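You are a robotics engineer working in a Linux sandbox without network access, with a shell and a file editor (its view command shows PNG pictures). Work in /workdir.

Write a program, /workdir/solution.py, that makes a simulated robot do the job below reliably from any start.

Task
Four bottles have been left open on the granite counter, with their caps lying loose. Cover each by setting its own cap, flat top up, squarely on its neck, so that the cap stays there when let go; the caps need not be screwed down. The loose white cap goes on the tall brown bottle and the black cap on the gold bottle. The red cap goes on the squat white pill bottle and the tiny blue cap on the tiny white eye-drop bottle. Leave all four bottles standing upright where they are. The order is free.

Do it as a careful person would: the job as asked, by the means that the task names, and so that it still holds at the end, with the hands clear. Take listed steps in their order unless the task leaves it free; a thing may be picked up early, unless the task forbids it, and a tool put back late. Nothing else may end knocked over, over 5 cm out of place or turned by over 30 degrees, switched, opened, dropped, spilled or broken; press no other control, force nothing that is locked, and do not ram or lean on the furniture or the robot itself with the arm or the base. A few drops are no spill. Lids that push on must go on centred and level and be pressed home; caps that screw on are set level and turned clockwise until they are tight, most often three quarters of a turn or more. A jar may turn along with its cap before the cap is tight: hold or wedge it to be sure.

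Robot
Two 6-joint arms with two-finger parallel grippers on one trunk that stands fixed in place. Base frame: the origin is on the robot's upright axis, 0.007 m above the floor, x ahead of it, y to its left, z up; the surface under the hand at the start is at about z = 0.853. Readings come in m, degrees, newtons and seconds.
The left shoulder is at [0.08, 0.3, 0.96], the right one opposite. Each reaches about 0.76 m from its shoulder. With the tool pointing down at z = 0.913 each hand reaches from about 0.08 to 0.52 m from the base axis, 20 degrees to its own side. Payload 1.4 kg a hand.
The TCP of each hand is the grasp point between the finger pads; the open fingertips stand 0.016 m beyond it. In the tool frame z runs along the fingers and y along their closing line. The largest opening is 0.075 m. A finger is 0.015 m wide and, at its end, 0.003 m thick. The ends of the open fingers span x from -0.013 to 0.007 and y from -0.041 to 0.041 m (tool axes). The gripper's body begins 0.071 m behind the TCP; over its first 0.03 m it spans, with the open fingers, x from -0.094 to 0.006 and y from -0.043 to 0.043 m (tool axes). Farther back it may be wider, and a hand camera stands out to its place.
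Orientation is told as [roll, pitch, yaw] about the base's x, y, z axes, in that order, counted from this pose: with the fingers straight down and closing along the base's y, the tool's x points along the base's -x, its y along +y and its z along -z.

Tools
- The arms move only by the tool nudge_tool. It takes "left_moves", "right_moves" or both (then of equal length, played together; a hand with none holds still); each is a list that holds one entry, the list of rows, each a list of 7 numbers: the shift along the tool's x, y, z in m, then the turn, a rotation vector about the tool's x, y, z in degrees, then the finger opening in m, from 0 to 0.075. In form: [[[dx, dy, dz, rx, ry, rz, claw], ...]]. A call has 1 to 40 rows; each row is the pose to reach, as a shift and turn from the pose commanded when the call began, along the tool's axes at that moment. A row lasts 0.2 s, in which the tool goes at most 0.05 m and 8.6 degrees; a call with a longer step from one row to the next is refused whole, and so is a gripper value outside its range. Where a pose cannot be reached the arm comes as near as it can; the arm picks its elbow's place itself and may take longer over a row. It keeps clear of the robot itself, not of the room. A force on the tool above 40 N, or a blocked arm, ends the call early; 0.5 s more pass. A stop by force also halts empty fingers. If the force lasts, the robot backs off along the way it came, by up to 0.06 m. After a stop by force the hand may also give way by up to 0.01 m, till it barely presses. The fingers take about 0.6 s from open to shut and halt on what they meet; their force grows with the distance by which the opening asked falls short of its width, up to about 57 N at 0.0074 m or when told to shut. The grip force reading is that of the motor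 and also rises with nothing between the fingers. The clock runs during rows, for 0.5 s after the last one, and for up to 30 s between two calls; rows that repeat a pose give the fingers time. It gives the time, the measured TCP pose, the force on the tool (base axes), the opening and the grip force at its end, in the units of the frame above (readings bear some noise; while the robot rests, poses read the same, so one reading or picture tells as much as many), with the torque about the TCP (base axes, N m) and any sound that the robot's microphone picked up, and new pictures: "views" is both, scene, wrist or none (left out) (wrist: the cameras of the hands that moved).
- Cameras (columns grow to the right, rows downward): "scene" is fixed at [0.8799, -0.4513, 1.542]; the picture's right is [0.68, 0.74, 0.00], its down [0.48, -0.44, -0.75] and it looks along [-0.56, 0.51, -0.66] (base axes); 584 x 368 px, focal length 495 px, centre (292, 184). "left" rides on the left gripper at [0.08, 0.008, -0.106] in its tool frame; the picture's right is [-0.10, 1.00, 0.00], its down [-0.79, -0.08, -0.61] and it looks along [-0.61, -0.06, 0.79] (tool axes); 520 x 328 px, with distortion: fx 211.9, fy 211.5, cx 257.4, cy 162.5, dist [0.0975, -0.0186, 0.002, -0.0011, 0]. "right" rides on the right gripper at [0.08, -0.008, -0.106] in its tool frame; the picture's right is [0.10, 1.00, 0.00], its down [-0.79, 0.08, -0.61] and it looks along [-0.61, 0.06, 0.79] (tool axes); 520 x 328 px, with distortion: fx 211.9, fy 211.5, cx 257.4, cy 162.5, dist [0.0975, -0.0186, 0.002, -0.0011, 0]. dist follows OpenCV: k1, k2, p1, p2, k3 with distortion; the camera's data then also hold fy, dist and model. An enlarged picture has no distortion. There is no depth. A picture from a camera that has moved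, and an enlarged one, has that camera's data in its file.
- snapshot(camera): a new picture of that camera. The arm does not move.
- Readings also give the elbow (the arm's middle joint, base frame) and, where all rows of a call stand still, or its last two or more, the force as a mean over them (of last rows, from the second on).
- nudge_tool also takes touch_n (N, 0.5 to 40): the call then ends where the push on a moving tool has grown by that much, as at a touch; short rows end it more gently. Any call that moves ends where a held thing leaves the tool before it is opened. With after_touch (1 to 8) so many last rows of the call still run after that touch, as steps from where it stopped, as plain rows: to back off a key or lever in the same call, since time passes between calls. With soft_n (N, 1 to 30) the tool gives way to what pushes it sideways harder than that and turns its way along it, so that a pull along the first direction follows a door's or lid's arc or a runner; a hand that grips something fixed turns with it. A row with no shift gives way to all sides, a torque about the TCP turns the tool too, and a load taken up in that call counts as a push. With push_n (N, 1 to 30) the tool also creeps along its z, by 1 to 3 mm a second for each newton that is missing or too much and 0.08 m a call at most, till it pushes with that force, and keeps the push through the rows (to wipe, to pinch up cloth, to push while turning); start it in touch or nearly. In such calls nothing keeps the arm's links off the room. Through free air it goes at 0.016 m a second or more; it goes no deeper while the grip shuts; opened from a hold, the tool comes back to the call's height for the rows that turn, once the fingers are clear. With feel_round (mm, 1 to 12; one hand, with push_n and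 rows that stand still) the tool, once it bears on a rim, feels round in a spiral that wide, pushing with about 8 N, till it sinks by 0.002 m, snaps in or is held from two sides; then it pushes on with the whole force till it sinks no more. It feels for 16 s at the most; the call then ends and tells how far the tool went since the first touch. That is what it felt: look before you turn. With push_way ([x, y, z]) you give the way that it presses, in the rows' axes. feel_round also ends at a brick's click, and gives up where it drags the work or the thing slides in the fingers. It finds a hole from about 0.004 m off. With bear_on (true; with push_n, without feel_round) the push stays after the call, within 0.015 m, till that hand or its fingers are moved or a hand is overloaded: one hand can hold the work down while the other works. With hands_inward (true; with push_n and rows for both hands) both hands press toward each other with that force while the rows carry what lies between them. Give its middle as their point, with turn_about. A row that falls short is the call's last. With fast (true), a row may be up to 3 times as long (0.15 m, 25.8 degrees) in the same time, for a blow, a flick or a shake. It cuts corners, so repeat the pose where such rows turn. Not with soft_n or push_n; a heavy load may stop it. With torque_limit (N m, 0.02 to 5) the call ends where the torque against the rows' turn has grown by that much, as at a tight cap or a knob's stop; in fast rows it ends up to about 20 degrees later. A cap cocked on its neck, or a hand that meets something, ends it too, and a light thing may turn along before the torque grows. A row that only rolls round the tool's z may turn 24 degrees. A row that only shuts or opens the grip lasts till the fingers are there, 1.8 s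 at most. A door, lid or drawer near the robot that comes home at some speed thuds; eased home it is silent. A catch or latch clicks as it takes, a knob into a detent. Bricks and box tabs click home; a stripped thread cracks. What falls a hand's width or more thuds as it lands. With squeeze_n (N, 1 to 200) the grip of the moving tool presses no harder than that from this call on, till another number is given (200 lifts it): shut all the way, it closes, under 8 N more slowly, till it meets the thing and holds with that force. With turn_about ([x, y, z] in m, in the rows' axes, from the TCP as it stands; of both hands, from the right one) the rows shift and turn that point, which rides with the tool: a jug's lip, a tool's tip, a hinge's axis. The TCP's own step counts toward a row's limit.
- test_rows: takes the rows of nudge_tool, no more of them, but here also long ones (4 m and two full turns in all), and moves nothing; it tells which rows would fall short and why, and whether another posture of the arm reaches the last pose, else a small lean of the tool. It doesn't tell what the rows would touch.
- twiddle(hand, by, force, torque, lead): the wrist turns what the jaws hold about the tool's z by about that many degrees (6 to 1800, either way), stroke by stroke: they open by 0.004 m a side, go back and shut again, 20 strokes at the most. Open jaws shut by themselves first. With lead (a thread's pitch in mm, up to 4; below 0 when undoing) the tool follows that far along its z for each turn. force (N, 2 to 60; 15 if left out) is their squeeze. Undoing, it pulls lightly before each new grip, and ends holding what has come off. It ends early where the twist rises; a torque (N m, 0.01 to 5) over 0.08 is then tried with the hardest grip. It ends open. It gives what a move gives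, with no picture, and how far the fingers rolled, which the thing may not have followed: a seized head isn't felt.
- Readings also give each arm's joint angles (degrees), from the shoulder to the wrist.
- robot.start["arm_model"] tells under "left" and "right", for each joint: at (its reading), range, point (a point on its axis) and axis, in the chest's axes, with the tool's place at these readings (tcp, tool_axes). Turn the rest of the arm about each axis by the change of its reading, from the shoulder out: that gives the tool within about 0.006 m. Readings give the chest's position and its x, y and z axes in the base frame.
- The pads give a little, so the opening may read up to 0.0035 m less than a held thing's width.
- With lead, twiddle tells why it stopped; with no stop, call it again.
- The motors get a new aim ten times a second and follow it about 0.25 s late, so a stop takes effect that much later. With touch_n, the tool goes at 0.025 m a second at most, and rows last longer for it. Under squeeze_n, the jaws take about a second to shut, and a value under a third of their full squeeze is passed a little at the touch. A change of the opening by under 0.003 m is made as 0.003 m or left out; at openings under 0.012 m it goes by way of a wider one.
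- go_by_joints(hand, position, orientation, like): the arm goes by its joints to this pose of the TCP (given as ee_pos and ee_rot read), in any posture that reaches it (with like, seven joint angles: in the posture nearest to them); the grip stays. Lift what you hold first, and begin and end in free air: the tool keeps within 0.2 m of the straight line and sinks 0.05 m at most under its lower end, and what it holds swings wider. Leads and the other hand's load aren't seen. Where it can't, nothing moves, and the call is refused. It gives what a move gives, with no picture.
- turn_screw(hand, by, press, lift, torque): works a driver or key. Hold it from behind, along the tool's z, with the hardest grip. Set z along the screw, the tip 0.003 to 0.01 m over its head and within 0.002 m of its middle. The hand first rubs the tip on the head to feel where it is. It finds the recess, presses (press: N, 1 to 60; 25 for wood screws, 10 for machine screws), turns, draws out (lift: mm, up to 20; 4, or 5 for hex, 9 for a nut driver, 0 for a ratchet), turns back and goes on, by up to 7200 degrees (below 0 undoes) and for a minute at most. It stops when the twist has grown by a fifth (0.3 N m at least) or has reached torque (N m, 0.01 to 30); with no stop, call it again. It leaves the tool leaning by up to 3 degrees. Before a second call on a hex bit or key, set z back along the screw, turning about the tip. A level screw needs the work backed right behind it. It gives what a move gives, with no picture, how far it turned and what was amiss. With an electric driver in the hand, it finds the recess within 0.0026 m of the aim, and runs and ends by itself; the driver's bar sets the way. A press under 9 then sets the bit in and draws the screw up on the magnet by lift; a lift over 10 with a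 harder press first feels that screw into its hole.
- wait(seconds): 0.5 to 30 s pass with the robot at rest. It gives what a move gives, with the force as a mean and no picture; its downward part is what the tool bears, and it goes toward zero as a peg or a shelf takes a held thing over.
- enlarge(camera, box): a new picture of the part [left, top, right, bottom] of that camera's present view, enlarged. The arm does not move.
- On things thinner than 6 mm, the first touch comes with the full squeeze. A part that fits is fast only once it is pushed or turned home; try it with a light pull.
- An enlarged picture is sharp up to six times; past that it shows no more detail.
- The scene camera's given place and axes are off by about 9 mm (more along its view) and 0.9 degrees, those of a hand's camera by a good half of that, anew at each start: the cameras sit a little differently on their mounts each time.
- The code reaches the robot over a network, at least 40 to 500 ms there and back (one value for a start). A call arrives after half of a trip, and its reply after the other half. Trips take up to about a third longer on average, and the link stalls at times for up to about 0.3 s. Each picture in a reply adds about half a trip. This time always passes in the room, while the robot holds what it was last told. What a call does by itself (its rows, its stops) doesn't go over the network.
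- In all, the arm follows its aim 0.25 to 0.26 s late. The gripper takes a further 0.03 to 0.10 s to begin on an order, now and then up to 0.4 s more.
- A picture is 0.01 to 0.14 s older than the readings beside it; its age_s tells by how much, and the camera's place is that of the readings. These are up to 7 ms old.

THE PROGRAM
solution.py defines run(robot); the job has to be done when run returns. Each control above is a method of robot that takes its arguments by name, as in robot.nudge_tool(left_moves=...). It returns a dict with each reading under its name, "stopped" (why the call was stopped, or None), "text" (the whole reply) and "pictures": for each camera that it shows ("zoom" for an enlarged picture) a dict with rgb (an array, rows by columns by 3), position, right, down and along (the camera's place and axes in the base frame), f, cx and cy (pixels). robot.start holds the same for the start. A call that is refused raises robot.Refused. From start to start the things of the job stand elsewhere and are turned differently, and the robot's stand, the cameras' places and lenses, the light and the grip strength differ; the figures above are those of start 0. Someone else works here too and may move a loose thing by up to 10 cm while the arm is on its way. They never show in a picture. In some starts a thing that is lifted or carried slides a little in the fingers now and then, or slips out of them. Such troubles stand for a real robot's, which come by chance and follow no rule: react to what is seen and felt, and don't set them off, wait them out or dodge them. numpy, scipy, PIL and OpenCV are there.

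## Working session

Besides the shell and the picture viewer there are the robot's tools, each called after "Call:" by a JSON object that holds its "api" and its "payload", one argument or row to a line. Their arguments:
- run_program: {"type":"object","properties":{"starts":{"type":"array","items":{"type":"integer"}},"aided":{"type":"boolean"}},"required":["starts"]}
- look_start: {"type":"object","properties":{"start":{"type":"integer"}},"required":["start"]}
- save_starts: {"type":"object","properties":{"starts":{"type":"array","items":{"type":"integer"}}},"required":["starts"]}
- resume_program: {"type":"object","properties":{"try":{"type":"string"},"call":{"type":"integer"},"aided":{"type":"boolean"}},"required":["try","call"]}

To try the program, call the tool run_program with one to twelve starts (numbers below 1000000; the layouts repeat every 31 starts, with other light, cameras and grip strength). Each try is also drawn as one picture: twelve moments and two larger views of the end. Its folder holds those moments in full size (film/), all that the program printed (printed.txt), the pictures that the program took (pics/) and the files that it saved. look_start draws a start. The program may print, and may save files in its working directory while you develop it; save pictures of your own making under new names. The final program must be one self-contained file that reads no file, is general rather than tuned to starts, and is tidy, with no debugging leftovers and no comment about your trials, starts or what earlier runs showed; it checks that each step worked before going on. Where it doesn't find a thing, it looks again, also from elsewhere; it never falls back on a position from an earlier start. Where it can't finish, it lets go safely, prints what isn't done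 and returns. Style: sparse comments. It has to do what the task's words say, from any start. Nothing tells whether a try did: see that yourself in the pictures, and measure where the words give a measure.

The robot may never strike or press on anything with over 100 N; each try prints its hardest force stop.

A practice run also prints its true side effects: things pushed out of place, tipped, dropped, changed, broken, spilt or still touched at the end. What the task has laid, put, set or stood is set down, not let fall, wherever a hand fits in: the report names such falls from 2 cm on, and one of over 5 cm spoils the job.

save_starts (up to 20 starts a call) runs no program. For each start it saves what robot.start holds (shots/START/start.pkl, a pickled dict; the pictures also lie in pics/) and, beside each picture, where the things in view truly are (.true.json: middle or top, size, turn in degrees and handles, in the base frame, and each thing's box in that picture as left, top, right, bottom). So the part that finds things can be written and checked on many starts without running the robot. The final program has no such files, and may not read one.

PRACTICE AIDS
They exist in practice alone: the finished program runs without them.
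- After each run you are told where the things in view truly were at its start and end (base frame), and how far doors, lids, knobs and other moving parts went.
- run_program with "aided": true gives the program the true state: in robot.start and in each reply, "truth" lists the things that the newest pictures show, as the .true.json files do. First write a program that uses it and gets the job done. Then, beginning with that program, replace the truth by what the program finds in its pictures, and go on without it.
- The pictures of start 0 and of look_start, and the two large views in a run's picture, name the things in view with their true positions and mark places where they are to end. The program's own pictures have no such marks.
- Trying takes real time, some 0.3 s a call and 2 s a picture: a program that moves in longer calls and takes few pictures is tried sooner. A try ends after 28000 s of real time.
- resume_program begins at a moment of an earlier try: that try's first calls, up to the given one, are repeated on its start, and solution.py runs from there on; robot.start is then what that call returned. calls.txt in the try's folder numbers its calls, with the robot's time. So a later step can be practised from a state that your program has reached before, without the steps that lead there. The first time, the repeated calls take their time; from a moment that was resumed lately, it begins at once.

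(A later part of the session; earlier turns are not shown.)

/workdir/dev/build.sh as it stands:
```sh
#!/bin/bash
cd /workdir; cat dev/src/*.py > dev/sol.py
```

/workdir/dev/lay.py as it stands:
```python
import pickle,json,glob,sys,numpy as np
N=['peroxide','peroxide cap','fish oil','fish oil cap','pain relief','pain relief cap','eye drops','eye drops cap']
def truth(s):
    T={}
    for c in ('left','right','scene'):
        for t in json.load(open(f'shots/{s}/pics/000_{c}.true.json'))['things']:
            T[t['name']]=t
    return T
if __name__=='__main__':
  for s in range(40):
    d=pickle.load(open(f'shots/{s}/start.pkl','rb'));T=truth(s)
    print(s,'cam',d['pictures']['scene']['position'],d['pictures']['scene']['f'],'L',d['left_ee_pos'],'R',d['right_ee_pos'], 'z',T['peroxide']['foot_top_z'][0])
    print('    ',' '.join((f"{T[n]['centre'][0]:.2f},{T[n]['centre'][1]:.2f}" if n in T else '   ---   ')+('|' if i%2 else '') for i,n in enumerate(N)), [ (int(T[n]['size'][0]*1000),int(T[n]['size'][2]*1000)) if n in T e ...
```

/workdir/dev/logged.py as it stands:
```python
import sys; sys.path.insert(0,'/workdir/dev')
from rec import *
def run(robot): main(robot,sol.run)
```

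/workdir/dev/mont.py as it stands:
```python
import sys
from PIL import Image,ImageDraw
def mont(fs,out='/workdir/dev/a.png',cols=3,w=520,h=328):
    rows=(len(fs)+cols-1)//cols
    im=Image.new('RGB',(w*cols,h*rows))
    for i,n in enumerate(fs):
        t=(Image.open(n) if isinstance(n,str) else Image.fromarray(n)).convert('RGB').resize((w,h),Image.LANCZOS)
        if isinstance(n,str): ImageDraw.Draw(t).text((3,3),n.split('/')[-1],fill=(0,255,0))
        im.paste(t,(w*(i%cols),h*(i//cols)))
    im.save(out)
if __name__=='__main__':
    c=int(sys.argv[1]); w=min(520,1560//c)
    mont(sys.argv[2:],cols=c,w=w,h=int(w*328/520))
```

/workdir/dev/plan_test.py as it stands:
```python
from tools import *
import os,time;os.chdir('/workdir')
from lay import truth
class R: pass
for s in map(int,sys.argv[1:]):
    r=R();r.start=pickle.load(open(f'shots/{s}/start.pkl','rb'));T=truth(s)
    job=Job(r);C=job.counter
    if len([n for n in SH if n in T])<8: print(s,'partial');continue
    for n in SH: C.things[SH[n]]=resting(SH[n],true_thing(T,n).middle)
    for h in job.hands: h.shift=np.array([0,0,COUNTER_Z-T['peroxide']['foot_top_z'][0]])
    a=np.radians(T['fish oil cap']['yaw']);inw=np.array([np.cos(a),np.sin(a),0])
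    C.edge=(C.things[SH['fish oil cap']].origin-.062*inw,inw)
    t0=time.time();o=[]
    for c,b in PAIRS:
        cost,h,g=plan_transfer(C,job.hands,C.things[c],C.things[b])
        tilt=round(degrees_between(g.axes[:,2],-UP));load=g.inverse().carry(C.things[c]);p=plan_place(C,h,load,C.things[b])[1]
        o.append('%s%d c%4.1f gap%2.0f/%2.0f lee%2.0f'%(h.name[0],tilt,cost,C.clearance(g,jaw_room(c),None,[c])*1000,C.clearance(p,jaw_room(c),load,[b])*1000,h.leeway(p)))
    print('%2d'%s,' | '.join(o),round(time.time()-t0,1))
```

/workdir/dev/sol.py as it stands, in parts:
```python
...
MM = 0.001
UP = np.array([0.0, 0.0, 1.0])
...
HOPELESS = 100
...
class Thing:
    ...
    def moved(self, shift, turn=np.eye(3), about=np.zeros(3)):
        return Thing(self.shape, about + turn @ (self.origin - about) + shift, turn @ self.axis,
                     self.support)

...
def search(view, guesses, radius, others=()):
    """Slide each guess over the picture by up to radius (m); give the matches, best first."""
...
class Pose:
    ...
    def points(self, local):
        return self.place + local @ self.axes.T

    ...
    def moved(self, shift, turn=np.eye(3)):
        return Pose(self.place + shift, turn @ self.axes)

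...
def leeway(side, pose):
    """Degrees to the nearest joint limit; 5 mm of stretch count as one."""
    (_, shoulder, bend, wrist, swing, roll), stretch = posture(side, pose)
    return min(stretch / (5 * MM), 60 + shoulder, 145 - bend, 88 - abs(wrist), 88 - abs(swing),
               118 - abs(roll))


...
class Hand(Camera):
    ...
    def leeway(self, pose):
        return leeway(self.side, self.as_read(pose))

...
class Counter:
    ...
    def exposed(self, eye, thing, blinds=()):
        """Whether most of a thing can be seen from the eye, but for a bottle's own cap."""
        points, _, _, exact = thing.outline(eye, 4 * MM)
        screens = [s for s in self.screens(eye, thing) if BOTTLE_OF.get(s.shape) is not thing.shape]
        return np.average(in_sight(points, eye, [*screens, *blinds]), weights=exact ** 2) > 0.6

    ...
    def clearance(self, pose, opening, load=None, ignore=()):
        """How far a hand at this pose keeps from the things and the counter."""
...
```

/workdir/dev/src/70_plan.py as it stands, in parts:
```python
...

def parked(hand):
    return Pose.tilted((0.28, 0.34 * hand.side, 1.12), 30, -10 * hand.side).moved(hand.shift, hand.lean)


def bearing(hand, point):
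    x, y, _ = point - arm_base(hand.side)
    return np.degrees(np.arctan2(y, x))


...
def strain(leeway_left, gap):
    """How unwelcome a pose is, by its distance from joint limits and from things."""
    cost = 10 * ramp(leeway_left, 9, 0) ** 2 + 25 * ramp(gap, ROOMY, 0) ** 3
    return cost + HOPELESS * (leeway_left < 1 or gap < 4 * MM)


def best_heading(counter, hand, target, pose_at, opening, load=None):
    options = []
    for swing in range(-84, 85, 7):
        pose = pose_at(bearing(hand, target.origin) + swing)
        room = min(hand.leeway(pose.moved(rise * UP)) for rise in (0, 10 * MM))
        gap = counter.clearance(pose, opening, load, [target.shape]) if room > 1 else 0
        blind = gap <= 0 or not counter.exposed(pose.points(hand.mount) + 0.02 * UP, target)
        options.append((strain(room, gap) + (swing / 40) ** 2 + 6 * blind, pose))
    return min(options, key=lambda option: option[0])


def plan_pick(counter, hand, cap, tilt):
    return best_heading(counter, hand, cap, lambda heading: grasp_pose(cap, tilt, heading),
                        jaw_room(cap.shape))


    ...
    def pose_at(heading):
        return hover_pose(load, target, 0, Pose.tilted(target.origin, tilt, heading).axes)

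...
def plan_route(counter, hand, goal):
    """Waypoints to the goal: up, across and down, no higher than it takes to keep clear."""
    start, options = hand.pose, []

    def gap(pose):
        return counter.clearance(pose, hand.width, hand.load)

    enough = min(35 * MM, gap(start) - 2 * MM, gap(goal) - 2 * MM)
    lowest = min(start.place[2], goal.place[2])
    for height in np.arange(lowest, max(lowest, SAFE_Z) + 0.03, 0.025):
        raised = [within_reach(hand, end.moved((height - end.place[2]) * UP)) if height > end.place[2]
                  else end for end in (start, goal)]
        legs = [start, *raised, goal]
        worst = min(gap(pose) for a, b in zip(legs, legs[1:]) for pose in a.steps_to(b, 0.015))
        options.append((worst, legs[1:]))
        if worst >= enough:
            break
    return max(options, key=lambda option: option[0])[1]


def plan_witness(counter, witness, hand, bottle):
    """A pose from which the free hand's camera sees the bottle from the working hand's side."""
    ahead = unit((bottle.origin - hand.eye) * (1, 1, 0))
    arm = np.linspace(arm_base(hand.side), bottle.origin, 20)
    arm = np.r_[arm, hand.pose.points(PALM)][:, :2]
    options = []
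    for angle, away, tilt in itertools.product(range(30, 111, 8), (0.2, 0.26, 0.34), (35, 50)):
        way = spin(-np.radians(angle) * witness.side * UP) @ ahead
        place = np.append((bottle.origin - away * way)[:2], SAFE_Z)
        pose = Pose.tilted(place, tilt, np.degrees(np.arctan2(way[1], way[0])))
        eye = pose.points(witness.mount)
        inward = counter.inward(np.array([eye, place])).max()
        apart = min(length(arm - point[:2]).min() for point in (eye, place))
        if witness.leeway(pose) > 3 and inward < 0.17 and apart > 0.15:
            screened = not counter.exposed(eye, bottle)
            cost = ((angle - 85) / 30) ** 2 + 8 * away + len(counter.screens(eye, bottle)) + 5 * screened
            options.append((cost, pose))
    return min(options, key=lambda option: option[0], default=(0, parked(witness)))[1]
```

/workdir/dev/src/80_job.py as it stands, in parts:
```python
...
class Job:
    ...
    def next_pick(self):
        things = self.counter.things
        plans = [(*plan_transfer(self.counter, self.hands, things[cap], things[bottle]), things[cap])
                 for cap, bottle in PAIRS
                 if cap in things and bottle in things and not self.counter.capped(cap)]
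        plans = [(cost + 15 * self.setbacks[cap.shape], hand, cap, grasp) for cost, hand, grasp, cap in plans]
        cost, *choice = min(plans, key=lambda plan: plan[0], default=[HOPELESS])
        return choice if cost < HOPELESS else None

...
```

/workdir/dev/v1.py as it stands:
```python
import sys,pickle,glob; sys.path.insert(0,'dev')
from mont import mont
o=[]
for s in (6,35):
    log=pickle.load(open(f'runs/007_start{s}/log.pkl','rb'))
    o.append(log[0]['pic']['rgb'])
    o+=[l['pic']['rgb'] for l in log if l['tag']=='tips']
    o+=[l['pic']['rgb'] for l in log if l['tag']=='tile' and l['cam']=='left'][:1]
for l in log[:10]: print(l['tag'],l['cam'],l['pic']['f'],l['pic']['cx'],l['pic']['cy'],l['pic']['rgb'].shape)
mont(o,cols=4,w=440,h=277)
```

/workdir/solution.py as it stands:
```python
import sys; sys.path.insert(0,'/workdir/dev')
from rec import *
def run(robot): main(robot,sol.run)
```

```bash
cd /workdir; python - <<'E'
p='dev/src/70_plan.py';s=open(p).read()
a=s.index('def best_heading');b=s.index('def plan_pick')
s=s[:a]+'''def best_heading(counter, hand, target, pose_at, opening, load=None):
    def option(swing):
        pose = pose_at(bearing(hand, target.origin) + swing)
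        room = min(hand.leeway(pose.moved(rise * UP)) for rise in (0, 10 * MM))
        gap = counter.clearance(pose, opening, load, [target.shape]) if room > 1 else 0
        blind = gap <= 0 or not counter.exposed(pose.points(hand.mount) + 0.02 * UP, target)
        return strain(room, gap) + (swing / 40) ** 2 + 6 * blind, pose, swing

    swing = cheapest(map(option, range(-84, 85, 7)))[2]
    return cheapest(map(option, range(swing - 4, swing + 5, 2)))[:2]


'''+s[b:]
s=s.replace('min(options, key=lambda option: option[0])','cheapest(options)')
s=s.replace('''    return min(options, key=lambda option: option[0], default=(0, parked(witness)))[1]''','''    return cheapest(options)[1]''')
s=s.replace('''    options = []
    for angle, away, tilt''','''    options = [(HOPELESS, parked(witness))]
    for angle, away, tilt''')
s=s.replace('options.append((worst, legs[1:]))','options.append((-worst, legs[1:]))').replace('return max(options, key=lambda option: option[0])[1]','return cheapest(options)[1]')
s=s.replace('''def parked(hand):''','''def cheapest(options):
    return min(options, key=lambda option: option[0])


def parked(hand):''')
open(p,'w').write(s)
p='dev/src/80_job.py';s=open(p).read()
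s=s.replace("cost, *choice = min(plans, key=lambda plan: plan[0], default=[HOPELESS])","cost, *choice = cheapest([*plans, [HOPELESS]])")
open(p,'w').write(s)
E
dev/build.sh; cd dev; python plan_test.py 3 6 16 29
```

```text
 3 r42 c 1.0 gap45/45 lee11 | r38 c11.1 gap12/45 lee14 | l50 c 3.3 gap35/45 lee 8 | l46 c 2.3 gap45/45 lee 7 8.9
 6 r54 c 3.4 gap45/45 lee10 | r46 c 2.0 gap37/45 lee10 | l26 c14.4 gap10/45 lee21 | l30 c 0.0 gap45/45 lee15 7.9
16 r30 c 1.4 gap28/45 lee13 | l34 c22.7 gap 5/45 lee19 | l42 c 5.0 gap24/45 lee19 | l30 c 0.0 gap45/45 lee26 7.6
29 r46 c 1.7 gap45/45 lee10 | r54 c17.1 gap39/11 lee 5 | l34 c 0.4 gap37/45 lee11 | l34 c 1.1 gap35/45 lee24 9.8
```

Call:
{"api": "run_program", "payload": {
  "starts": [16,6,29,13],
  "aided": true
}}

```text
start 16: the program ran to its end; ended at 384 s after 394 calls; force stops 0; side effects: none; picture: runs/018_start16/film.png
truly, at the start (base frame, m): eye drops cap middle [0.459, 0.305, 0.872], turned 4.0 degrees; eye drops middle [0.475, 0.403, 0.893], turned 149.0 degrees; pain relief cap middle [0.47, 0.145, 0.872], turned 4.0 degrees; pain relief middle [0.571, 0.196, 0.9], turned -49.0 degrees; fish oil cap middle [0.47, -0.015, 0.872], turned 4.0 degrees; fish oil middle [0.464, 0.073, 0.915], turned -40.0 degrees; peroxide cap middle [0.502, -0.193, 0.872], turned 4.0 degrees; peroxide middle [0.452, -0.091, 0.938], turned -73.0 degrees; third oak chest top drawer middle [0.696, -0.286, 0.755], slid to 0.0 (shut 0.0, open 0.42); makeup brush middle [0.733, -0.198, 0.875], turned 89.0 degrees; pill dish middle [0.746, -0.388, 0.869], turned 4.0 degrees; first oak chest top drawer middle [0.643, 0.522, 0.755], slid to 0.0 (shut 0.0, open 0.42); third oak chest third drawer middle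 [0.692, -0.287, 0.602], slid to 0.0 (shut 0.0, open 0.42); blue thursday lid middle [0.816, -0.283, 0.89], turned to -0.0 degrees (shut 0.0, open 115.0); blue wednesday lid middle [0.814, -0.253, 0.89], turned to -0.0 degrees (shut 0.0, open 115.0); comb middle [0.745, -0.538, 0.866], turned 96.0 degrees
truly, at the end (base frame, m): eye drops cap middle [0.473, 0.401, 0.92], turned 17.0 degrees; eye drops middle [0.473, 0.401, 0.893], turned 149.0 degrees; pain relief cap middle [0.57, 0.195, 0.935], turned 75.0 degrees; pain relief middle [0.57, 0.195, 0.9], turned -48.0 degrees; fish oil cap middle [0.461, 0.072, 0.965], turned 79.0 degrees; fish oil middle [0.461, 0.072, 0.915], turned -40.0 degrees; peroxide cap middle [0.45, -0.092, 1.01], turned 7.0 degrees; peroxide middle [0.45, -0.092, 0.938], turned -73.0 degrees
truly, parts that move: third oak chest top drawer slides from 0 (shut) to 420 (open) mm: 0 at the start, 0 to 0 on the way, 0 at the end; first oak chest top drawer slides from 0 (shut) to 420 (open) mm: 0 at the start, 0 to 0 on the way, 0 at the end; third oak chest third drawer slides from 0 (shut) to 420 (open) mm: 0 at the start, 0 to 0 on the way, 0 at the end; blue thursday lid turns from 0 (shut) to 115 (open) degrees: -0 at the start, -0 to -0 on the way, -0 at the end; blue wednesday lid turns from 0 (shut) to 115 (open) degrees: -0 at the start, -0 to -0 on the way, -0 at the end; blue friday lid turns from 0 (shut) to 115 (open) degrees: -0 at the start, -0 to -0 on the way, -0 at the end; second oak cupboard drawer slides from 0 (shut) to 420 (open) mm: 0 at the start, 0 to 0 on the way, 0 at the end; watch band link turns from -30 (shut) to 30 (open) degrees: -0 at the start, -0 to -0 on the way, -0 at the end
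blue cap 4; white cap 5; red cap 4; black cap 4;

start 6: the program ran to its end; ended at 616 s after 543 calls; force stops 0; side effects: none; picture: runs/018_start6/film.png
truly, at the start (base frame, m): eye drops cap middle [0.493, 0.296, 0.864], turned 5.0 degrees; eye drops middle [0.544, 0.414, 0.885], turned -92.0 degrees; pain relief cap middle [0.508, 0.137, 0.864], turned 5.0 degrees; pain relief middle [0.478, 0.193, 0.892], turned -142.0 degrees; fish oil cap middle [0.513, -0.024, 0.864], turned 5.0 degrees; fish oil middle [0.512, 0.069, 0.907], turned 67.0 degrees; peroxide cap middle [0.55, -0.201, 0.864], turned 5.0 degrees; peroxide middle [0.619, -0.091, 0.93], turned -36.0 degrees; hand soap middle [0.431, 0.879, 0.907], turned -85.0 degrees; third oak chest top drawer middle [0.746, -0.289, 0.747], slid to 0.0 (shut 0.0, open 0.42); makeup brush middle [0.781, -0.2, 0.867], turned 90.0 degrees; pill dish middle [0.798, -0.389, 0.861], turned 5.0 degrees; first oak chest top drawer middle [0.671, 0.518, 0.747], slid to 0.0 (shut 0.0, open 0.42); electric toothbrush middle [0.718, 0.578, 0.959], turned -85.0 degrees
truly, at the end (base frame, m): eye drops cap middle [0.542, 0.413, 0.912], turned 19.0 degrees; eye drops middle [0.542, 0.413, 0.885], turned -92.0 degrees; pain relief cap middle [0.475, 0.193, 0.928], turned 64.0 degrees; pain relief middle [0.475, 0.193, 0.893], turned -142.0 degrees; fish oil cap middle [0.509, 0.068, 0.957], turned -6.0 degrees; fish oil middle [0.509, 0.068, 0.907], turned 67.0 degrees; peroxide cap middle [0.617, -0.091, 1.003], turned 14.0 degrees; peroxide middle [0.617, -0.091, 0.93], turned -36.0 degrees
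truly, parts that move: third oak chest top drawer slides from 0 (shut) to 420 (open) mm: 0 at the start, 0 to 0 on the way, 0 at the end; first oak chest top drawer slides from 0 (shut) to 420 (open) mm: 0 at the start, 0 to 0 on the way, 0 at the end; second oak cupboard drawer slides from 0 (shut) to 420 (open) mm: 0 at the start, 0 to 0 on the way, 0 at the end; toothbrush button slides from 0 (shut) to 3 (open) mm: -0 at the start, -0 to -0 on the way, -0 at the end; watch band link turns from -30 (shut) to 30 (open) degrees: -0 at the start, -0 to -0 on the way, -0 at the end; blue monday lid turns from 0 (shut) to 115 (open) degrees: -0 at the start, -0 to -0 on the way, -0 at the end; blue tuesday lid turns from 0 (shut) to 115 (open) degrees: -0 at the start, -0 to -0 on the way, -0 at the end; watch band link turns from -30 (shut) to 30 (open) degrees: -0 at the start, -0 to -0 on the way, -0 at the end
blue cap 4; black cap 6; white cap 7; red cap 4;

start 29: the program ran to its end; ended at 498 s after 386 calls; force stops 0; side effects: none; picture: runs/018_start29/film.png
truly, at the start (base frame, m): eye drops cap middle [0.49, 0.291, 0.859], turned 1.0 degrees; eye drops middle [0.527, 0.352, 0.88], turned 128.0 degrees; pain relief cap middle [0.494, 0.131, 0.859], turned 1.0 degrees; pain relief middle [0.558, 0.105, 0.888], turned 23.0 degrees; fish oil cap middle [0.487, -0.029, 0.859], turned 1.0 degrees; fish oil middle [0.671, -0.08, 0.903], turned -5.0 degrees; peroxide cap middle [0.511, -0.209, 0.859], turned 1.0 degrees; peroxide middle [0.576, -0.085, 0.925], turned -155.0 degrees; third oak chest top drawer middle [0.701, -0.31, 0.742], slid to 0.0 (shut 0.0, open 0.42); makeup brush middle [0.742, -0.224, 0.862], turned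 86.0 degrees; hand soap middle [0.469, 0.876, 0.903], turned -89.0 degrees; first oak chest top drawer middle [0.683, 0.5, 0.742], slid to 0.0 (shut 0.0, open 0.42); third oak chest third drawer middle [0.697, -0.31, 0.589], slid to 0.0 (shut 0.0, open 0.42); electric toothbrush middle [0.734, 0.556, 0.954], turned -89.0 degrees; comb middle [0.739, -0.564, 0.854], turned 93.0 degrees; blue sunday lid middle [0.818, -0.193, 0.877], turned to -0.0 degrees (shut 0.0, open 115.0)
truly, at the end (base frame, m): eye drops cap middle [0.526, 0.351, 0.908], turned -24.0 degrees; eye drops middle [0.526, 0.351, 0.88], turned 128.0 degrees; pain relief cap middle [0.555, 0.106, 0.923], turned -1.0 degrees; pain relief middle [0.555, 0.106, 0.888], turned 23.0 degrees; fish oil cap middle [0.67, -0.082, 0.953], turned 5.0 degrees; fish oil middle [0.67, -0.082, 0.903], turned -5.0 degrees; peroxide cap middle [0.577, -0.086, 0.998], turned 14.0 degrees; peroxide middle [0.577, -0.086, 0.925], turned -156.0 degrees
truly, parts that move: third oak chest top drawer slides from 0 (shut) to 420 (open) mm: 0 at the start, 0 to 0 on the way, 0 at the end; first oak chest top drawer slides from 0 (shut) to 420 (open) mm: 0 at the start, 0 to 0 on the way, 0 at the end; third oak chest third drawer slides from 0 (shut) to 420 (open) mm: 0 at the start, 0 to 0 on the way, 0 at the end; blue sunday lid turns from 0 (shut) to 115 (open) degrees: -0 at the start, -0 to -0 on the way, -0 at the end; second oak cupboard drawer slides from 0 (shut) to 420 (open) mm: 0 at the start, 0 to 0 on the way, 0 at the end; watch band link turns from -30 (shut) to 30 (open) degrees: -0 at the start, -0 to -0 on the way, -0 at the end; watch band link turns from -30 (shut) to 30 (open) degrees: 0 at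 the start, 0 to 0 on the way, 0 at the end; watch band link turns from -30 (shut) to 30 (open) degrees: 0 at the start, 0 to 0 on the way, 0 at the end
red cap 4; blue cap 4; white cap 5; black cap 3;

start 13: the program ran to its end; ended at 504 s after 472 calls; force stops 0; side effects: none; picture: runs/018_start13/film.png
truly, at the start (base frame, m): eye drops cap middle [0.447, 0.301, 0.866], turned 6.0 degrees; eye drops middle [0.629, 0.188, 0.887], turned 19.0 degrees; pain relief cap middle [0.464, 0.142, 0.866], turned 6.0 degrees; pain relief middle [0.43, 0.203, 0.894], turned -85.0 degrees; fish oil cap middle [0.47, -0.018, 0.866], turned 6.0 degrees; fish oil middle [0.573, -0.004, 0.909], turned -30.0 degrees; peroxide cap middle [0.508, -0.195, 0.866], turned 6.0 degrees; peroxide middle [0.636, -0.105, 0.932], turned -117.0 degrees; toothbrush middle [0.679, 0.295, 0.868], turned 94.0 degrees; night guard middle [0.671, 0.435, 0.863], turned 26.0 degrees; third oak chest top drawer middle [0.705, -0.281, 0.749], slid to 0.0 (shut 0.0, open 0.42); first oak chest top drawer middle [0.623, 0.525, 0.749], slid to 0.0 (shut 0.0, open 0.42); second oak cupboard drawer middle [0.663, 0.122, 0.734], slid to 0.0 (shut 0.0, open 0.42); makeup brush middle [0.739, -0.192, 0.869], turned 91.0 degrees; ring dish middle [0.712, 0.067, 0.868], turned 6.0 degrees; electric toothbrush middle [0.67, 0.585, 0.961], turned -84.0 degrees
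truly, at the end (base frame, m): eye drops cap middle [0.631, 0.186, 0.914], turned -14.0 degrees; eye drops middle [0.631, 0.186, 0.887], turned 19.0 degrees; pain relief cap middle [0.428, 0.204, 0.929], turned 35.0 degrees; pain relief middle [0.428, 0.204, 0.894], turned -85.0 degrees; fish oil cap middle [0.57, -0.004, 0.959], turned 3.0 degrees; fish oil middle [0.57, -0.004, 0.909], turned -30.0 degrees; peroxide cap middle [0.635, -0.106, 1.004], turned 11.0 degrees; peroxide middle [0.635, -0.106, 0.932], turned -118.0 degrees
truly, parts that move: third oak chest top drawer slides from 0 (shut) to 420 (open) mm: 0 at the start, 0 to 0 on the way, 0 at the end; first oak chest top drawer slides from 0 (shut) to 420 (open) mm: 0 at the start, 0 to 0 on the way, 0 at the end; second oak cupboard drawer slides from 0 (shut) to 420 (open) mm: 0 at the start, 0 to 0 on the way, 0 at the end; third oak chest third drawer slides from 0 (shut) to 420 (open) mm: 0 at the start, 0 to 0 on the way, 0 at the end; watch band link turns from -30 (shut) to 30 (open) degrees: 0 at the start, 0 to 0 on the way, 0 at the end; first oak chest third drawer slides from 0 (shut) to 420 (open) mm: 0 at the start, 0 to 0 on the way, 0 at the end; watch band link turns from -30 (shut) to 30 (open) degrees: 0 at the start, 0 to 0 on the way, 0 at the end; watch band link turns from -30 (shut) to 30 (open) degrees: 0 at the start, 0 to 0 on the way, 0 at the end
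blue cap 4; black cap 5; white cap 4; red cap 4;
```

```bash
cd /workdir; cp dev/sol.py solution.py; mkdir -p dev/keep; cp dev/sol.py dev/keep/v1.py
```

```text
(no output)
```

Call:
{"api": "run_program", "payload": {
  "starts": [101,102,103,107]
}}

```text
start 101: the program ran to its end; ended at 470 s after 392 calls; force stops 0; side effects: none; picture: runs/019_start101/film.png
truly, at the start (base frame, m): eye drops cap middle [0.498, 0.178, 0.876], turned -4.0 degrees; eye drops middle [0.669, 0.048, 0.897], turned 114.0 degrees; pain relief cap middle [0.486, 0.018, 0.876], turned -4.0 degrees; pain relief middle [0.513, 0.084, 0.905], turned 53.0 degrees; fish oil cap middle [0.464, -0.141, 0.876], turned -4.0 degrees; fish oil middle [0.584, -0.118, 0.92], turned 131.0 degrees; peroxide cap middle [0.471, -0.322, 0.876], turned -4.0 degrees; peroxide middle [0.584, -0.303, 0.942], turned -164.0 degrees; first oak chest top drawer middle [0.71, 0.367, 0.76], slid to 0.0 (shut 0.0, open 0.42); toothbrush middle [0.725, 0.131, 0.878], turned 84.0 degrees; third oak chest top drawer middle [0.65, -0.441, 0.76], slid to 0.0 (shut 0.0, open 0.42); makeup brush middle [0.699, -0.359, 0.879], turned 81.0 degrees; first oak chest third drawer middle [0.706, 0.367, 0.607], slid to 0.0 (shut 0.0, open 0.42); gold ring middle [0.725, 0.0, 0.871], turned -4.0 degrees
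truly, at the end (base frame, m): eye drops cap middle [0.666, 0.049, 0.925], turned -35.0 degrees; eye drops middle [0.666, 0.049, 0.897], turned 114.0 degrees; pain relief cap middle [0.512, 0.081, 0.94], turned -16.0 degrees; pain relief middle [0.512, 0.081, 0.905], turned 53.0 degrees; fish oil cap middle [0.583, -0.118, 0.97], turned -6.0 degrees; fish oil middle [0.583, -0.118, 0.92], turned 131.0 degrees; peroxide cap middle [0.582, -0.302, 1.015], turned -2.0 degrees; peroxide middle [0.582, -0.302, 0.943], turned -163.0 degrees
truly, parts that move: first oak chest top drawer slides from 0 (shut) to 420 (open) mm: 0 at the start, 0 to 0 on the way, 0 at the end; third oak chest top drawer slides from 0 (shut) to 420 (open) mm: 0 at the start, 0 to 0 on the way, 0 at the end; first oak chest third drawer slides from 0 (shut) to 420 (open) mm: 0 at the start, 0 to 0 on the way, 0 at the end; blue tuesday lid turns from 0 (shut) to 115 (open) degrees: -0 at the start, -0 to -0 on the way, -0 at the end; blue wednesday lid turns from 0 (shut) to 115 (open) degrees: -0 at the start, -0 to -0 on the way, -0 at the end; blue thursday lid turns from 0 (shut) to 115 (open) degrees: -0 at the start, -0 to -0 on the way, -0 at the end; blue friday lid turns from 0 (shut) to 115 (open) degrees: -0 at the start, -0 to -0 on the way, -0 at the end; blue sunday lid turns from 0 (shut) to 115 (open) degrees: -0 at the start, -0 to -0 on the way, -0 at the end

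start 102: the program ran to its end; ended at 483 s after 484 calls; force stops 0; side effects: none; picture: runs/019_start102/film.png
truly, at the start (base frame, m): eye drops cap middle [0.492, 0.26, 0.861], turned 3.0 degrees; eye drops middle [0.526, 0.159, 0.882], turned -148.0 degrees; pain relief cap middle [0.5, 0.1, 0.861], turned 3.0 degrees; pain relief middle [0.646, 0.111, 0.889], turned 135.0 degrees; fish oil cap middle [0.498, -0.06, 0.861], turned 3.0 degrees; fish oil middle [0.647, 0.028, 0.904], turned 52.0 degrees; peroxide cap middle [0.528, -0.239, 0.861], turned 3.0 degrees; peroxide middle [0.666, -0.091, 0.927], turned -21.0 degrees; toothbrush middle [0.723, 0.242, 0.863], turned 91.0 degrees; night guard middle [0.722, 0.383, 0.858], turned 23.0 degrees; third oak chest top drawer middle [0.72, -0.334, 0.744], slid to 0.0 (shut 0.0, open 0.42); first oak chest top drawer middle [0.678, 0.475, 0.744], slid to 0.0 (shut 0.0, open 0.42); gold ring middle [0.74, 0.113, 0.856], turned 3.0 degrees; electric toothbrush middle [0.728, 0.533, 0.956], turned -87.0 degrees; second oak cupboard drawer middle [0.698, 0.07, 0.729], slid to 0.0 (shut 0.0, open 0.42); yellow sponge middle [0.81, 0.292, 0.868]
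truly, at the end (base frame, m): eye drops cap middle [0.526, 0.16, 0.909], turned -8.0 degrees; eye drops middle [0.526, 0.16, 0.882], turned -148.0 degrees; pain relief cap middle [0.643, 0.113, 0.924], turned -35.0 degrees; pain relief middle [0.643, 0.113, 0.889], turned 134.0 degrees; fish oil cap middle [0.648, 0.029, 0.954], turned 11.0 degrees; fish oil middle [0.648, 0.029, 0.904], turned 51.0 degrees; peroxide cap middle [0.66, -0.091, 0.999], turned 15.0 degrees; peroxide middle [0.66, -0.091, 0.927], turned -21.0 degrees
truly, parts that move: third oak chest top drawer slides from 0 (shut) to 420 (open) mm: 0 at the start, 0 to 0 on the way, 0 at the end; first oak chest top drawer slides from 0 (shut) to 420 (open) mm: 0 at the start, 0 to 0 on the way, 0 at the end; second oak cupboard drawer slides from 0 (shut) to 420 (open) mm: 0 at the start, 0 to 0 on the way, 0 at the end; third oak chest third drawer slides from 0 (shut) to 420 (open) mm: 0 at the start, 0 to 0 on the way, 0 at the end; watch band link turns from -30 (shut) to 30 (open) degrees: -0 at the start, -0 to -0 on the way, -0 at the end; ultrasonic start button slides from 0 (shut) to 3 (open) mm: -0 at the start, -0 to -0 on the way, -0 at the end; watch band link turns from -30 (shut) to 30 (open) degrees: -0 at the start, -0 to -0 on the way, -0 at the end; watch band link turns from -30 (shut) to 30 (open) degrees: 0 at the start, 0 to 0 on the way, 0 at the end

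start 103: the program ran to its end; ended at 441 s after 504 calls; force stops 0; side effects: none; picture: runs/019_start103/film.png
truly, at the start (base frame, m): eye drops cap middle [0.512, 0.178, 0.86], turned -5.0 degrees; eye drops middle [0.457, 0.164, 0.881], turned -120.0 degrees; pain relief cap middle [0.498, 0.018, 0.86], turned -5.0 degrees; pain relief middle [0.552, -0.036, 0.889], turned 29.0 degrees; fish oil cap middle [0.473, -0.14, 0.86], turned -5.0 degrees; fish oil middle [0.622, -0.235, 0.904], turned -10.0 degrees; peroxide cap middle [0.476, -0.321, 0.86], turned -5.0 degrees; peroxide middle [0.599, -0.149, 0.926], turned -95.0 degrees; makeup brush middle [0.703, -0.362, 0.863], turned 80.0 degrees; third oak chest top drawer middle [0.653, -0.443, 0.743], slid to 0.0 (shut 0.0, open 0.42); night guard middle [0.758, 0.266, 0.857], turned 15.0 degrees; first oak chest top drawer middle [0.728, 0.363, 0.743], slid to 0.0 (shut 0.0, open 0.42); calcium tablet middle [0.675, -0.538, 0.859], turned 75.0 degrees; toothbrush middle [0.739, 0.127, 0.862], turned 83.0 degrees; calcium tablet middle [0.673, -0.562, 0.859], turned -5.0 degrees; pill dish middle [0.686, -0.551, 0.857], turned -5.0 degrees
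truly, at the end (base frame, m): eye drops cap middle [0.457, 0.162, 0.909], turned -27.0 degrees; eye drops middle [0.457, 0.162, 0.881], turned -120.0 degrees; pain relief cap middle [0.552, -0.036, 0.924], turned -6.0 degrees; pain relief middle [0.552, -0.036, 0.889], turned 29.0 degrees; fish oil cap middle [0.618, -0.237, 0.954], turned -3.0 degrees; fish oil middle [0.618, -0.237, 0.904], turned -9.0 degrees; peroxide cap middle [0.597, -0.148, 0.999], turned 12.0 degrees; peroxide middle [0.597, -0.148, 0.926], turned -95.0 degrees
truly, parts that move: third oak chest top drawer slides from 0 (shut) to 420 (open) mm: 0 at the start, 0 to 0 on the way, 0 at the end; first oak chest top drawer slides from 0 (shut) to 420 (open) mm: 0 at the start, 0 to 0 on the way, 0 at the end; blue tuesday lid turns from 0 (shut) to 115 (open) degrees: -0 at the start, -0 to -0 on the way, -0 at the end; second oak cupboard drawer slides from 0 (shut) to 420 (open) mm: 0 at the start, 0 to 0 on the way, 0 at the end; watch band link turns from -30 (shut) to 30 (open) degrees: 0 at the start, 0 to 0 on the way, 0 at the end; watch band link turns from -30 (shut) to 30 (open) degrees: 0 at the start, 0 to 0 on the way, 0 at the end; watch band link turns from -30 (shut) to 30 (open) degrees: 0 at the start, 0 to 0 on the way, 0 at the end; watch band link turns from -30 (shut) to 30 (open) degrees: -0 at the start, -0 to -0 on the way, -0 at the end

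start 107: the program ran to its end; ended at 666 s after 582 calls; force stops 0; side effects: none; picture: runs/019_start107/film.png
truly, at the start (base frame, m): eye drops cap middle [0.529, 0.174, 0.864], turned -6.0 degrees; eye drops middle [0.649, 0.045, 0.885], turned -46.0 degrees; pain relief cap middle [0.512, 0.015, 0.864], turned -6.0 degrees; pain relief middle [0.648, -0.042, 0.893], turned 102.0 degrees; fish oil cap middle [0.485, -0.143, 0.864], turned -6.0 degrees; fish oil middle [0.645, -0.205, 0.908], turned 127.0 degrees; peroxide cap middle [0.486, -0.324, 0.864], turned -6.0 degrees; peroxide middle [0.591, -0.298, 0.93], turned -22.0 degrees; makeup brush middle [0.712, -0.369, 0.867], turned 79.0 degrees; third oak chest top drawer middle [0.66, -0.449, 0.748], slid to 0.0 (shut 0.0, open 0.42); calcium tablet middle [0.681, -0.544, 0.863], turned 74.0 degrees; first oak chest top drawer middle [0.747, 0.356, 0.748], slid to 0.0 (shut 0.0, open 0.42); night guard middle [0.776, 0.259, 0.861], turned 14.0 degrees; calcium tablet middle [0.678, -0.568, 0.863], turned -6.0 degrees; ring dish middle [0.74, -0.11, 0.866], turned -6.0 degrees; pill dish middle [0.692, -0.558, 0.861], turned -6.0 degrees
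truly, at the end (base frame, m): eye drops cap middle [0.646, 0.047, 0.913], turned -14.0 degrees; eye drops middle [0.646, 0.047, 0.885], turned -46.0 degrees; pain relief cap middle [0.644, -0.044, 0.928], turned -1.0 degrees; pain relief middle [0.644, -0.044, 0.893], turned 102.0 degrees; fish oil cap middle [0.642, -0.207, 0.958], turned -33.0 degrees; fish oil middle [0.642, -0.207, 0.908], turned 128.0 degrees; peroxide cap middle [0.589, -0.298, 1.003], turned 0.0 degrees; peroxide middle [0.589, -0.298, 0.93], turned -22.0 degrees
truly, parts that move: third oak chest top drawer slides from 0 (shut) to 420 (open) mm: 0 at the start, 0 to 0 on the way, 0 at the end; first oak chest top drawer slides from 0 (shut) to 420 (open) mm: 0 at the start, 0 to 0 on the way, 0 at the end; blue tuesday lid turns from 0 (shut) to 115 (open) degrees: -0 at the start, -0 to -0 on the way, -0 at the end; blue wednesday lid turns from 0 (shut) to 115 (open) degrees: -0 at the start, -0 to -0 on the way, -0 at the end; blue monday lid turns from 0 (shut) to 115 (open) degrees: -0 at the start, -0 to -0 on the way, -0 at the end; blue sunday lid turns from 0 (shut) to 115 (open) degrees: -0 at the start, -0 to -0 on the way, -0 at the end; blue thursday lid turns from 0 (shut) to 115 (open) degrees: -0 at the start, -0 to -0 on the way, -0 at the end; watch band link turns from -30 (shut) to 30 (open) degrees: 0 at the start, 0 to 0 on the way, -0 at the end
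```

```bash
cd /workdir; ls runs/019_start101; grep -H "TRUTH moved" runs/01[5-8]*/log.txt | python -c "
import sys,re
for l in sys.stdin:
    v=[float(x) for x in re.search(r'\[(.*)\]',l).group(1).split()]
    if max(map(abs,v[:2]))>8: print(l.strip()[5:])
" | head -40; grep -h TEXT runs/01[5-8]*/log.txt | cut -d' ' -f3- | sed 's/c[0-9]* //; s/[-0-9.]\+/N/g' | sort | uniq -c | sort -rn | head -20
```

```text
calls.txt
film
film.png
pics
printed.txt
solution.py
015_start11/log.txt:545.8 c517 TRUTH moved eye drops [ 35. -50.  56.] 3
015_start11/log.txt:556.9 c524 TRUTH moved eye drops [21. -5. 10.] 6
015_start11/log.txt:560.1 c528 TRUTH moved eye drops [  -9.  -79. -116.] 95
015_start11/log.txt:562.1 c529 TRUTH moved eye drops [  0. -20.   0.] 95
015_start11/log.txt:638.7 c615 TRUTH moved pain relief [ 44. -62.  82.] 4
015_start11/log.txt:661.6 c634 TRUTH moved pain relief [10. -6. -3.] 3
015_start11/log.txt:672.1 c639 TRUTH moved pain relief [-355.  312.   47.] 13
015_start11/log.txt:716.4 c693 TRUTH moved pain relief [ 360. -305.  -12.] 12
015_start13/log.txt:444.7 c479 TRUTH moved eye drops [17. -3. 38.] 6
      8 TEXT left hand out of reach, approached as far as the arm can: row N (row N: the arm is stretched; short by N m and N degrees)
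      1 TEXT right hand out of reach, approached as far as the arm can: row N (row N: the arm is stretched; short by N m and N degrees)
      1 TEXT left hand out of reach, approached as far as the arm can: row N (row N: joint N at its end (N is at the shoulder); short by N m and N degrees)
      1 TEXT heard: thud
```

View /workdir/runs/019_start107/film.png

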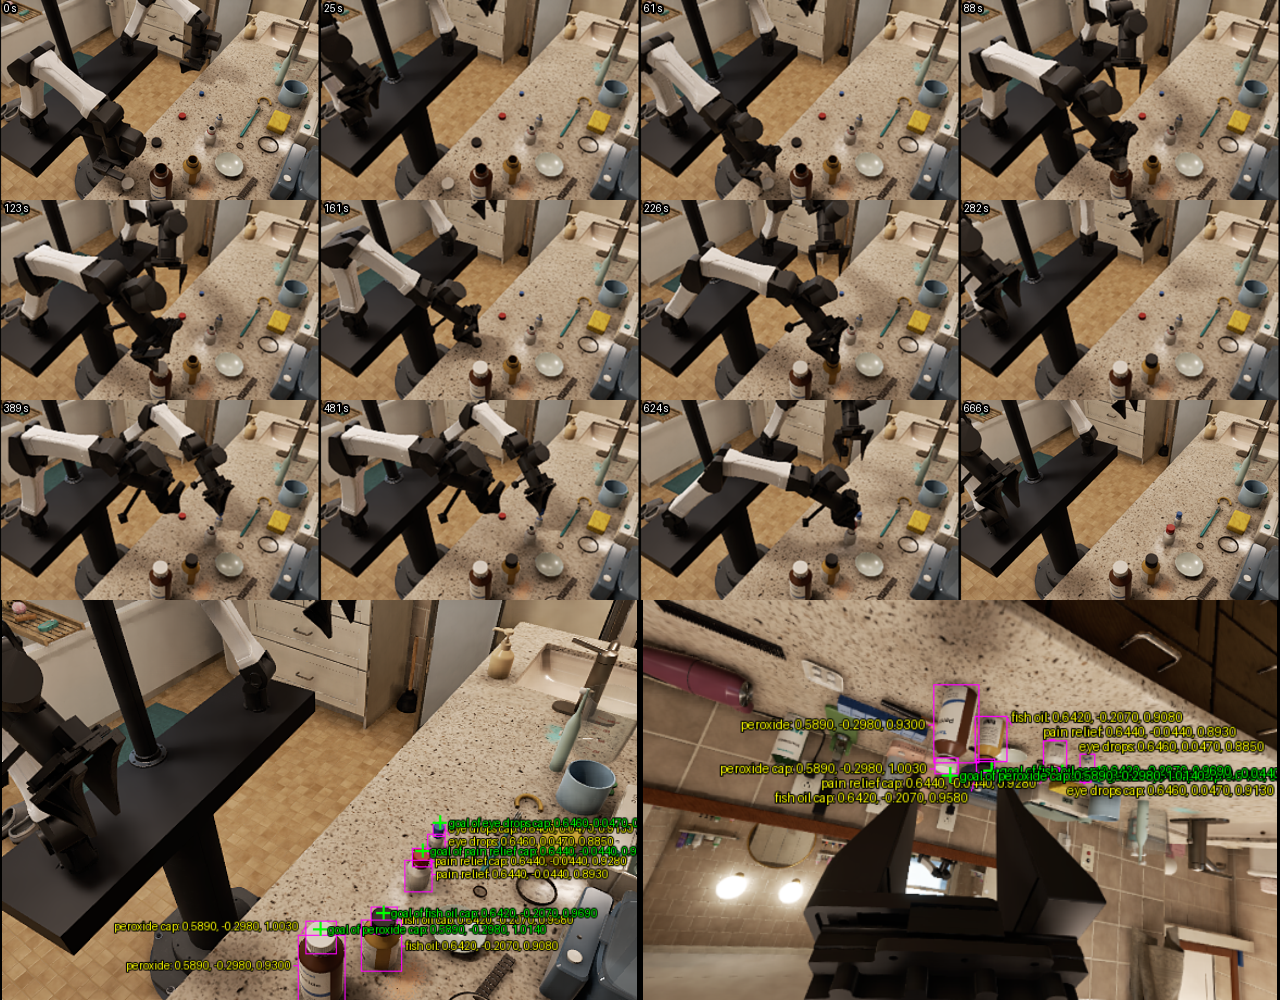

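```bash
cd /workdir; cp dev/logged.py solution.py; for r in runs/018_start16 runs/018_start6; do grep -E "GAUGE|PICK" $r/log.txt | cut -c1-150; done
```

```text
 17.5 c35 PICK blue cap left [  0.  -30.    1.2]
 67.8 c66 GAUGE [-3.6 -4.  37.7] [ 1.6 -0.4] s0.80 load [ 9.8  0.3 16.8] 32 true [-3. -4. 38.] 1 0
 72.5 c70 GAUGE [ 0.3  2.  10.1] [-1.8  0.3] s0.76 load [ 8.8  0.3 18.1] 30 true [ 0.  2. 10.] 2 0
 81.4 c82 GAUGE [ 0.1 -0.1  4.2] [-2.3  1.4] s0.72 load [ 9.   0.2 17.6] 29 true [-1.  0.  4.] 2 0
 89.4 c93 GAUGE [-0.7 -0.3 -5. ] [-0.1  2.6] s0.85 load [ 9.2  0.1 17.6] 30 true [-1.  0. -5.] 2 0
 92.4 c98 GAUGE [ 0.1 -0.1 -9.7] [-0.6  0.8] s0.82 load [ 9.1  0.1 17.6] 29 true [ 1.  1. -9.] 2 2
105.2 c111 PICK white cap right [ -0.  -34.   24.1]
144.8 c140 GAUGE [ 0.3 -3.5 28.7] [0.4 1.7] s0.60 load [ 8.1  0.2 18.4] 34 true [ 1. -4. 28.] 2 0
149.4 c144 GAUGE [-5.8 -0.2  7.4] [0.6 0.4] s0.72 load [ 8.   0.2 19.1] 34 true [-5. -1.  7.] 1 0
153.7 c148 GAUGE [0.5 0.9 6.9] [-1.5 -0.4] s0.73 load [ 7.9  0.3 19.1] 32 true [1. 0. 7.] 1 0
164.3 c162 GAUGE [-0.4 -0.6  1. ] [ 0.5 -0.1] s0.72 load [ 8.2  0.1 18.7] 33 true [ 0. -1.  1.] 1 0
178.8 c181 GAUGE [-0.4 -0.  -4.7] [1.  0.1] s0.73 load [ 8.4  0.  18.4] 33 true [ 0. -1. -5.] 2 0
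182.8 c187 GAUGE [ 0.1  0.1 -9.6] [-0.7 -0. ] s0.75 load [ 8.2  0.1 18.5] 31 true [ 2.  1. -9.] 1 1
194.8 c202 PICK red cap left [  0.  -42.  -82.5]
237.7 c234 GAUGE [-2.5  3.1 31.5] [ 0.  -1.3] s0.86 load [ 9.4  0.2 15.5] 42 true [-3.   3.  31.5] 2 0
242.3 c238 GAUGE [-2.2  2.8  9.7] [-1.   0.5] s0.89 load [ 8.8  0.4 16.5] 41 true [-3.   3.  10.5] 2 0
254.6 c254 GAUGE [-0.6 -0.6  2.1] [-0.3  1.1] s0.85 load [ 8.8  0.3 16.4] 41 true [-1.   0.   2.5] 2 0
262.5 c265 GAUGE [ 0.6 -0.1 -2.6] [-0.2  1.1] s0.91 load [ 8.7  0.3 16.5] 41 true [ 0.   0.  -2.5] 1 0
267.3 c272 GAUGE [ 0.1 -0.  -9.6] [-0.3  0.1] s0.90 load [ 8.8  0.2 16.3] 40 true [ 1.   1.  -9.5] 1 1
280.7 c289 PICK black cap left [   0.  -34. -104.]
326.5 c324 GAUGE [ 3.3 -5.  20.8] [-0.4 -2. ] s0.84 load [ 7.5  0.5 19.3] 34 true [ 3.  -6.  21.5] 1 0
331.0 c328 GAUGE [0.1 2.3 7.9] [-0.4  0.3] s0.72 load [ 7.7  0.6 18.6] 34 true [0.  2.  8.5] 1 0
354.2 c357 GAUGE [-0.  -0.1  3. ] [1.1 0.3] s0.77 load [ 7.6  0.5 18.5] 34 true [0.  0.  3.5] 1 0
362.1 c368 GAUGE [-0.8  0.2 -4.4] [1.7 0.1] s0.85 load [ 7.8  0.5 18.5] 33 true [-1.   0.  -3.5] 1 0
366.8 c375 GAUGE [-0.  -0.  -9.7] [ 0.4 -0.1] s0.81 load [ 7.6  0.4 18.8] 32 true [ 2.   0.  -9.5] 1 1
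 20.1 c62 PICK blue cap left [  0.  -30.    0.3]
102.4 c93 GAUGE [-1.  -2.6 37.8] [ 1.9 -0.8] s0.70 load [ 5.4  0.3 16.7] 31 true [-2. -3. 38.] 0 0
108.7 c97 GAUGE [-1.7  0.5 12.4] [-2.5 -0. ] s0.85 load [ 5.2  0.2 16.7] 29 true [-3.  0. 13.] 2 0
123.2 c112 GAUGE [-0.2 -1.   3.4] [-1.7  2.6] s0.85 load [ 5.6  0.  16.5] 30 true [-1. -1.  4.] 2 0
138.8 c128 GAUGE [-0.6  0.  -3.2] [-0.8  1.7] s0.91 load [ 5.6  0.1 16.4] 30 true [-1.  0. -3.] 1 0
145.2 c135 GAUGE [-0.2 -0.1 -9.6] [-0.5  0.7] s0.85 load [ 5.1  0.  17. ] 29 true [ 0.  0. -9.] 1 1
160.6 c148 PICK black cap right [  0. -46.  50.]
211.7 c183 GAUGE [-1.1  0.3 39.6] [-0.  -0.7] s0.92 load [ 8.8 -0.4 16.6] 45 true [-1.   0.  40.5] 1 0
217.7 c187 GAUGE [-3.6  0.  12. ] [ 0.6 -0.1] s0.84 load [ 8.7 -0.3 16.4] 46 true [-4.   0.  12.5] 0 0
234.2 c204 GAUGE [ 0.2 -0.7  2.3] [0.1 1.1] s0.86 load [ 8.9 -0.3 16.2] 46 true [ 0.  -1.   3.5] 0 0
248.1 c218 GAUGE [ 3.   3.1 -0. ] [-0.3  0.4] s0.82 load [ 8.8 -0.2 15.7] 45 true [3.  3.  0.5] 0 0
263.8 c232 GAUGE [ 0.  -1.   5.1] [1.2 0.8] s0.75 load [ 9.   0.1 15.7] 47 true [ 0.  -1.   5.5] 3 0
281.5 c250 GAUGE [ 0.3 -0.2 -5.8] [3.8 1.7] s0.88 load [ 9.7 -0.3 15.6] 48 true [ 0.   0.  -4.5] 4 0
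288.0 c257 GAUGE [ 0.1 -0.2 -9.8] [0.2 0.2] s0.83 load [10.2 -0.2 14.7] 45 true [  3.    1.  -10.5] 3 3
303.0 c272 PICK white cap right [  0.  -54.   12.6]
349.2 c298 GAUGE [-3.8 -2.3 35.1] [ 0. -0.] s0.49 load [ 7.7  0.6 16.7] 54 true [-3. -3. 35.] 0 0
354.6 c302 GAUGE [-1.5  0.  15.3] [ 0.3 -0.3] s0.65 load [ 7.7  0.1 16.9] 54 true [-2.  0. 15.] 0 0
373.2 c321 GAUGE [-0.4 -0.4 -1.1] [1.5 0.3] s0.84 load [ 7.7  0.2 17. ] 54 true [ 0. -1. -1.] 1 0
388.7 c337 GAUGE [0.9 1.7 0.1] [ 0.7 -0.2] s0.82 load [ 7.7  0.4 16.8] 54 true [ 1.  1. -0.] 1 0
420.6 c369 GAUGE [-0.3 -0.9  0.2] [1.  0.3] s0.82 load [ 7.9  0.3 16.5] 54 true [ 0. -1. -0.] 1 0
439.2 c388 GAUGE [ 0.5 -0.5 -0.2] [1.3 0.4] s0.83 load [ 7.7  0.3 16.9] 54 true [ 1. -1. -0.] 1 0
459.7 c409 GAUGE [-0.7 -0.2 -2.2] [1.4 0.2] s0.83 load [ 7.6  0.3 17. ] 54 true [ 0. -1. -2.] 1 0
467.0 c417 GAUGE [ 0.2  0.1 -9.7] [-0.2 -0.2] s0.82 load [ 8.   0.3 16.3] 52 true [ 1.  0. -9.] 1 1
482.1 c434 PICK red cap left [  0.  -30.  -81.9]
535.2 c469 GAUGE [-0.4  0.4 29. ] [-2.7  0.6] s0.89 load [ 8.8  0.2 19.2] 27 true [-1.   1.  29.5] 4 0
541.0 c473 GAUGE [-1.8 -0.2  7.7] [-0.2 -0.1] s0.88 load [ 8.8  0.3 19.2] 26 true [-2.   0.   8.5] 1 0
556.6 c489 GAUGE [-0.8  0.1  0.1] [0.9 0.3] s0.90 load [ 9.   0.3 19.2] 26 true [-1.   0.   0.5] 1 0
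584.5 c517 GAUGE [-0.7 -0.  -3.7] [1.8 0. ] s0.89 load [ 8.8  0.3 19.3] 27 true [-1.   0.  -3.5] 1 1
590.8 c524 GAUGE [-0.   0.  -9.7] [ 0.7 -0. ] s0.84 load [ 8.8  0.2 19.4] 25 true [ 1.   0.  -9.5] 2 1
```

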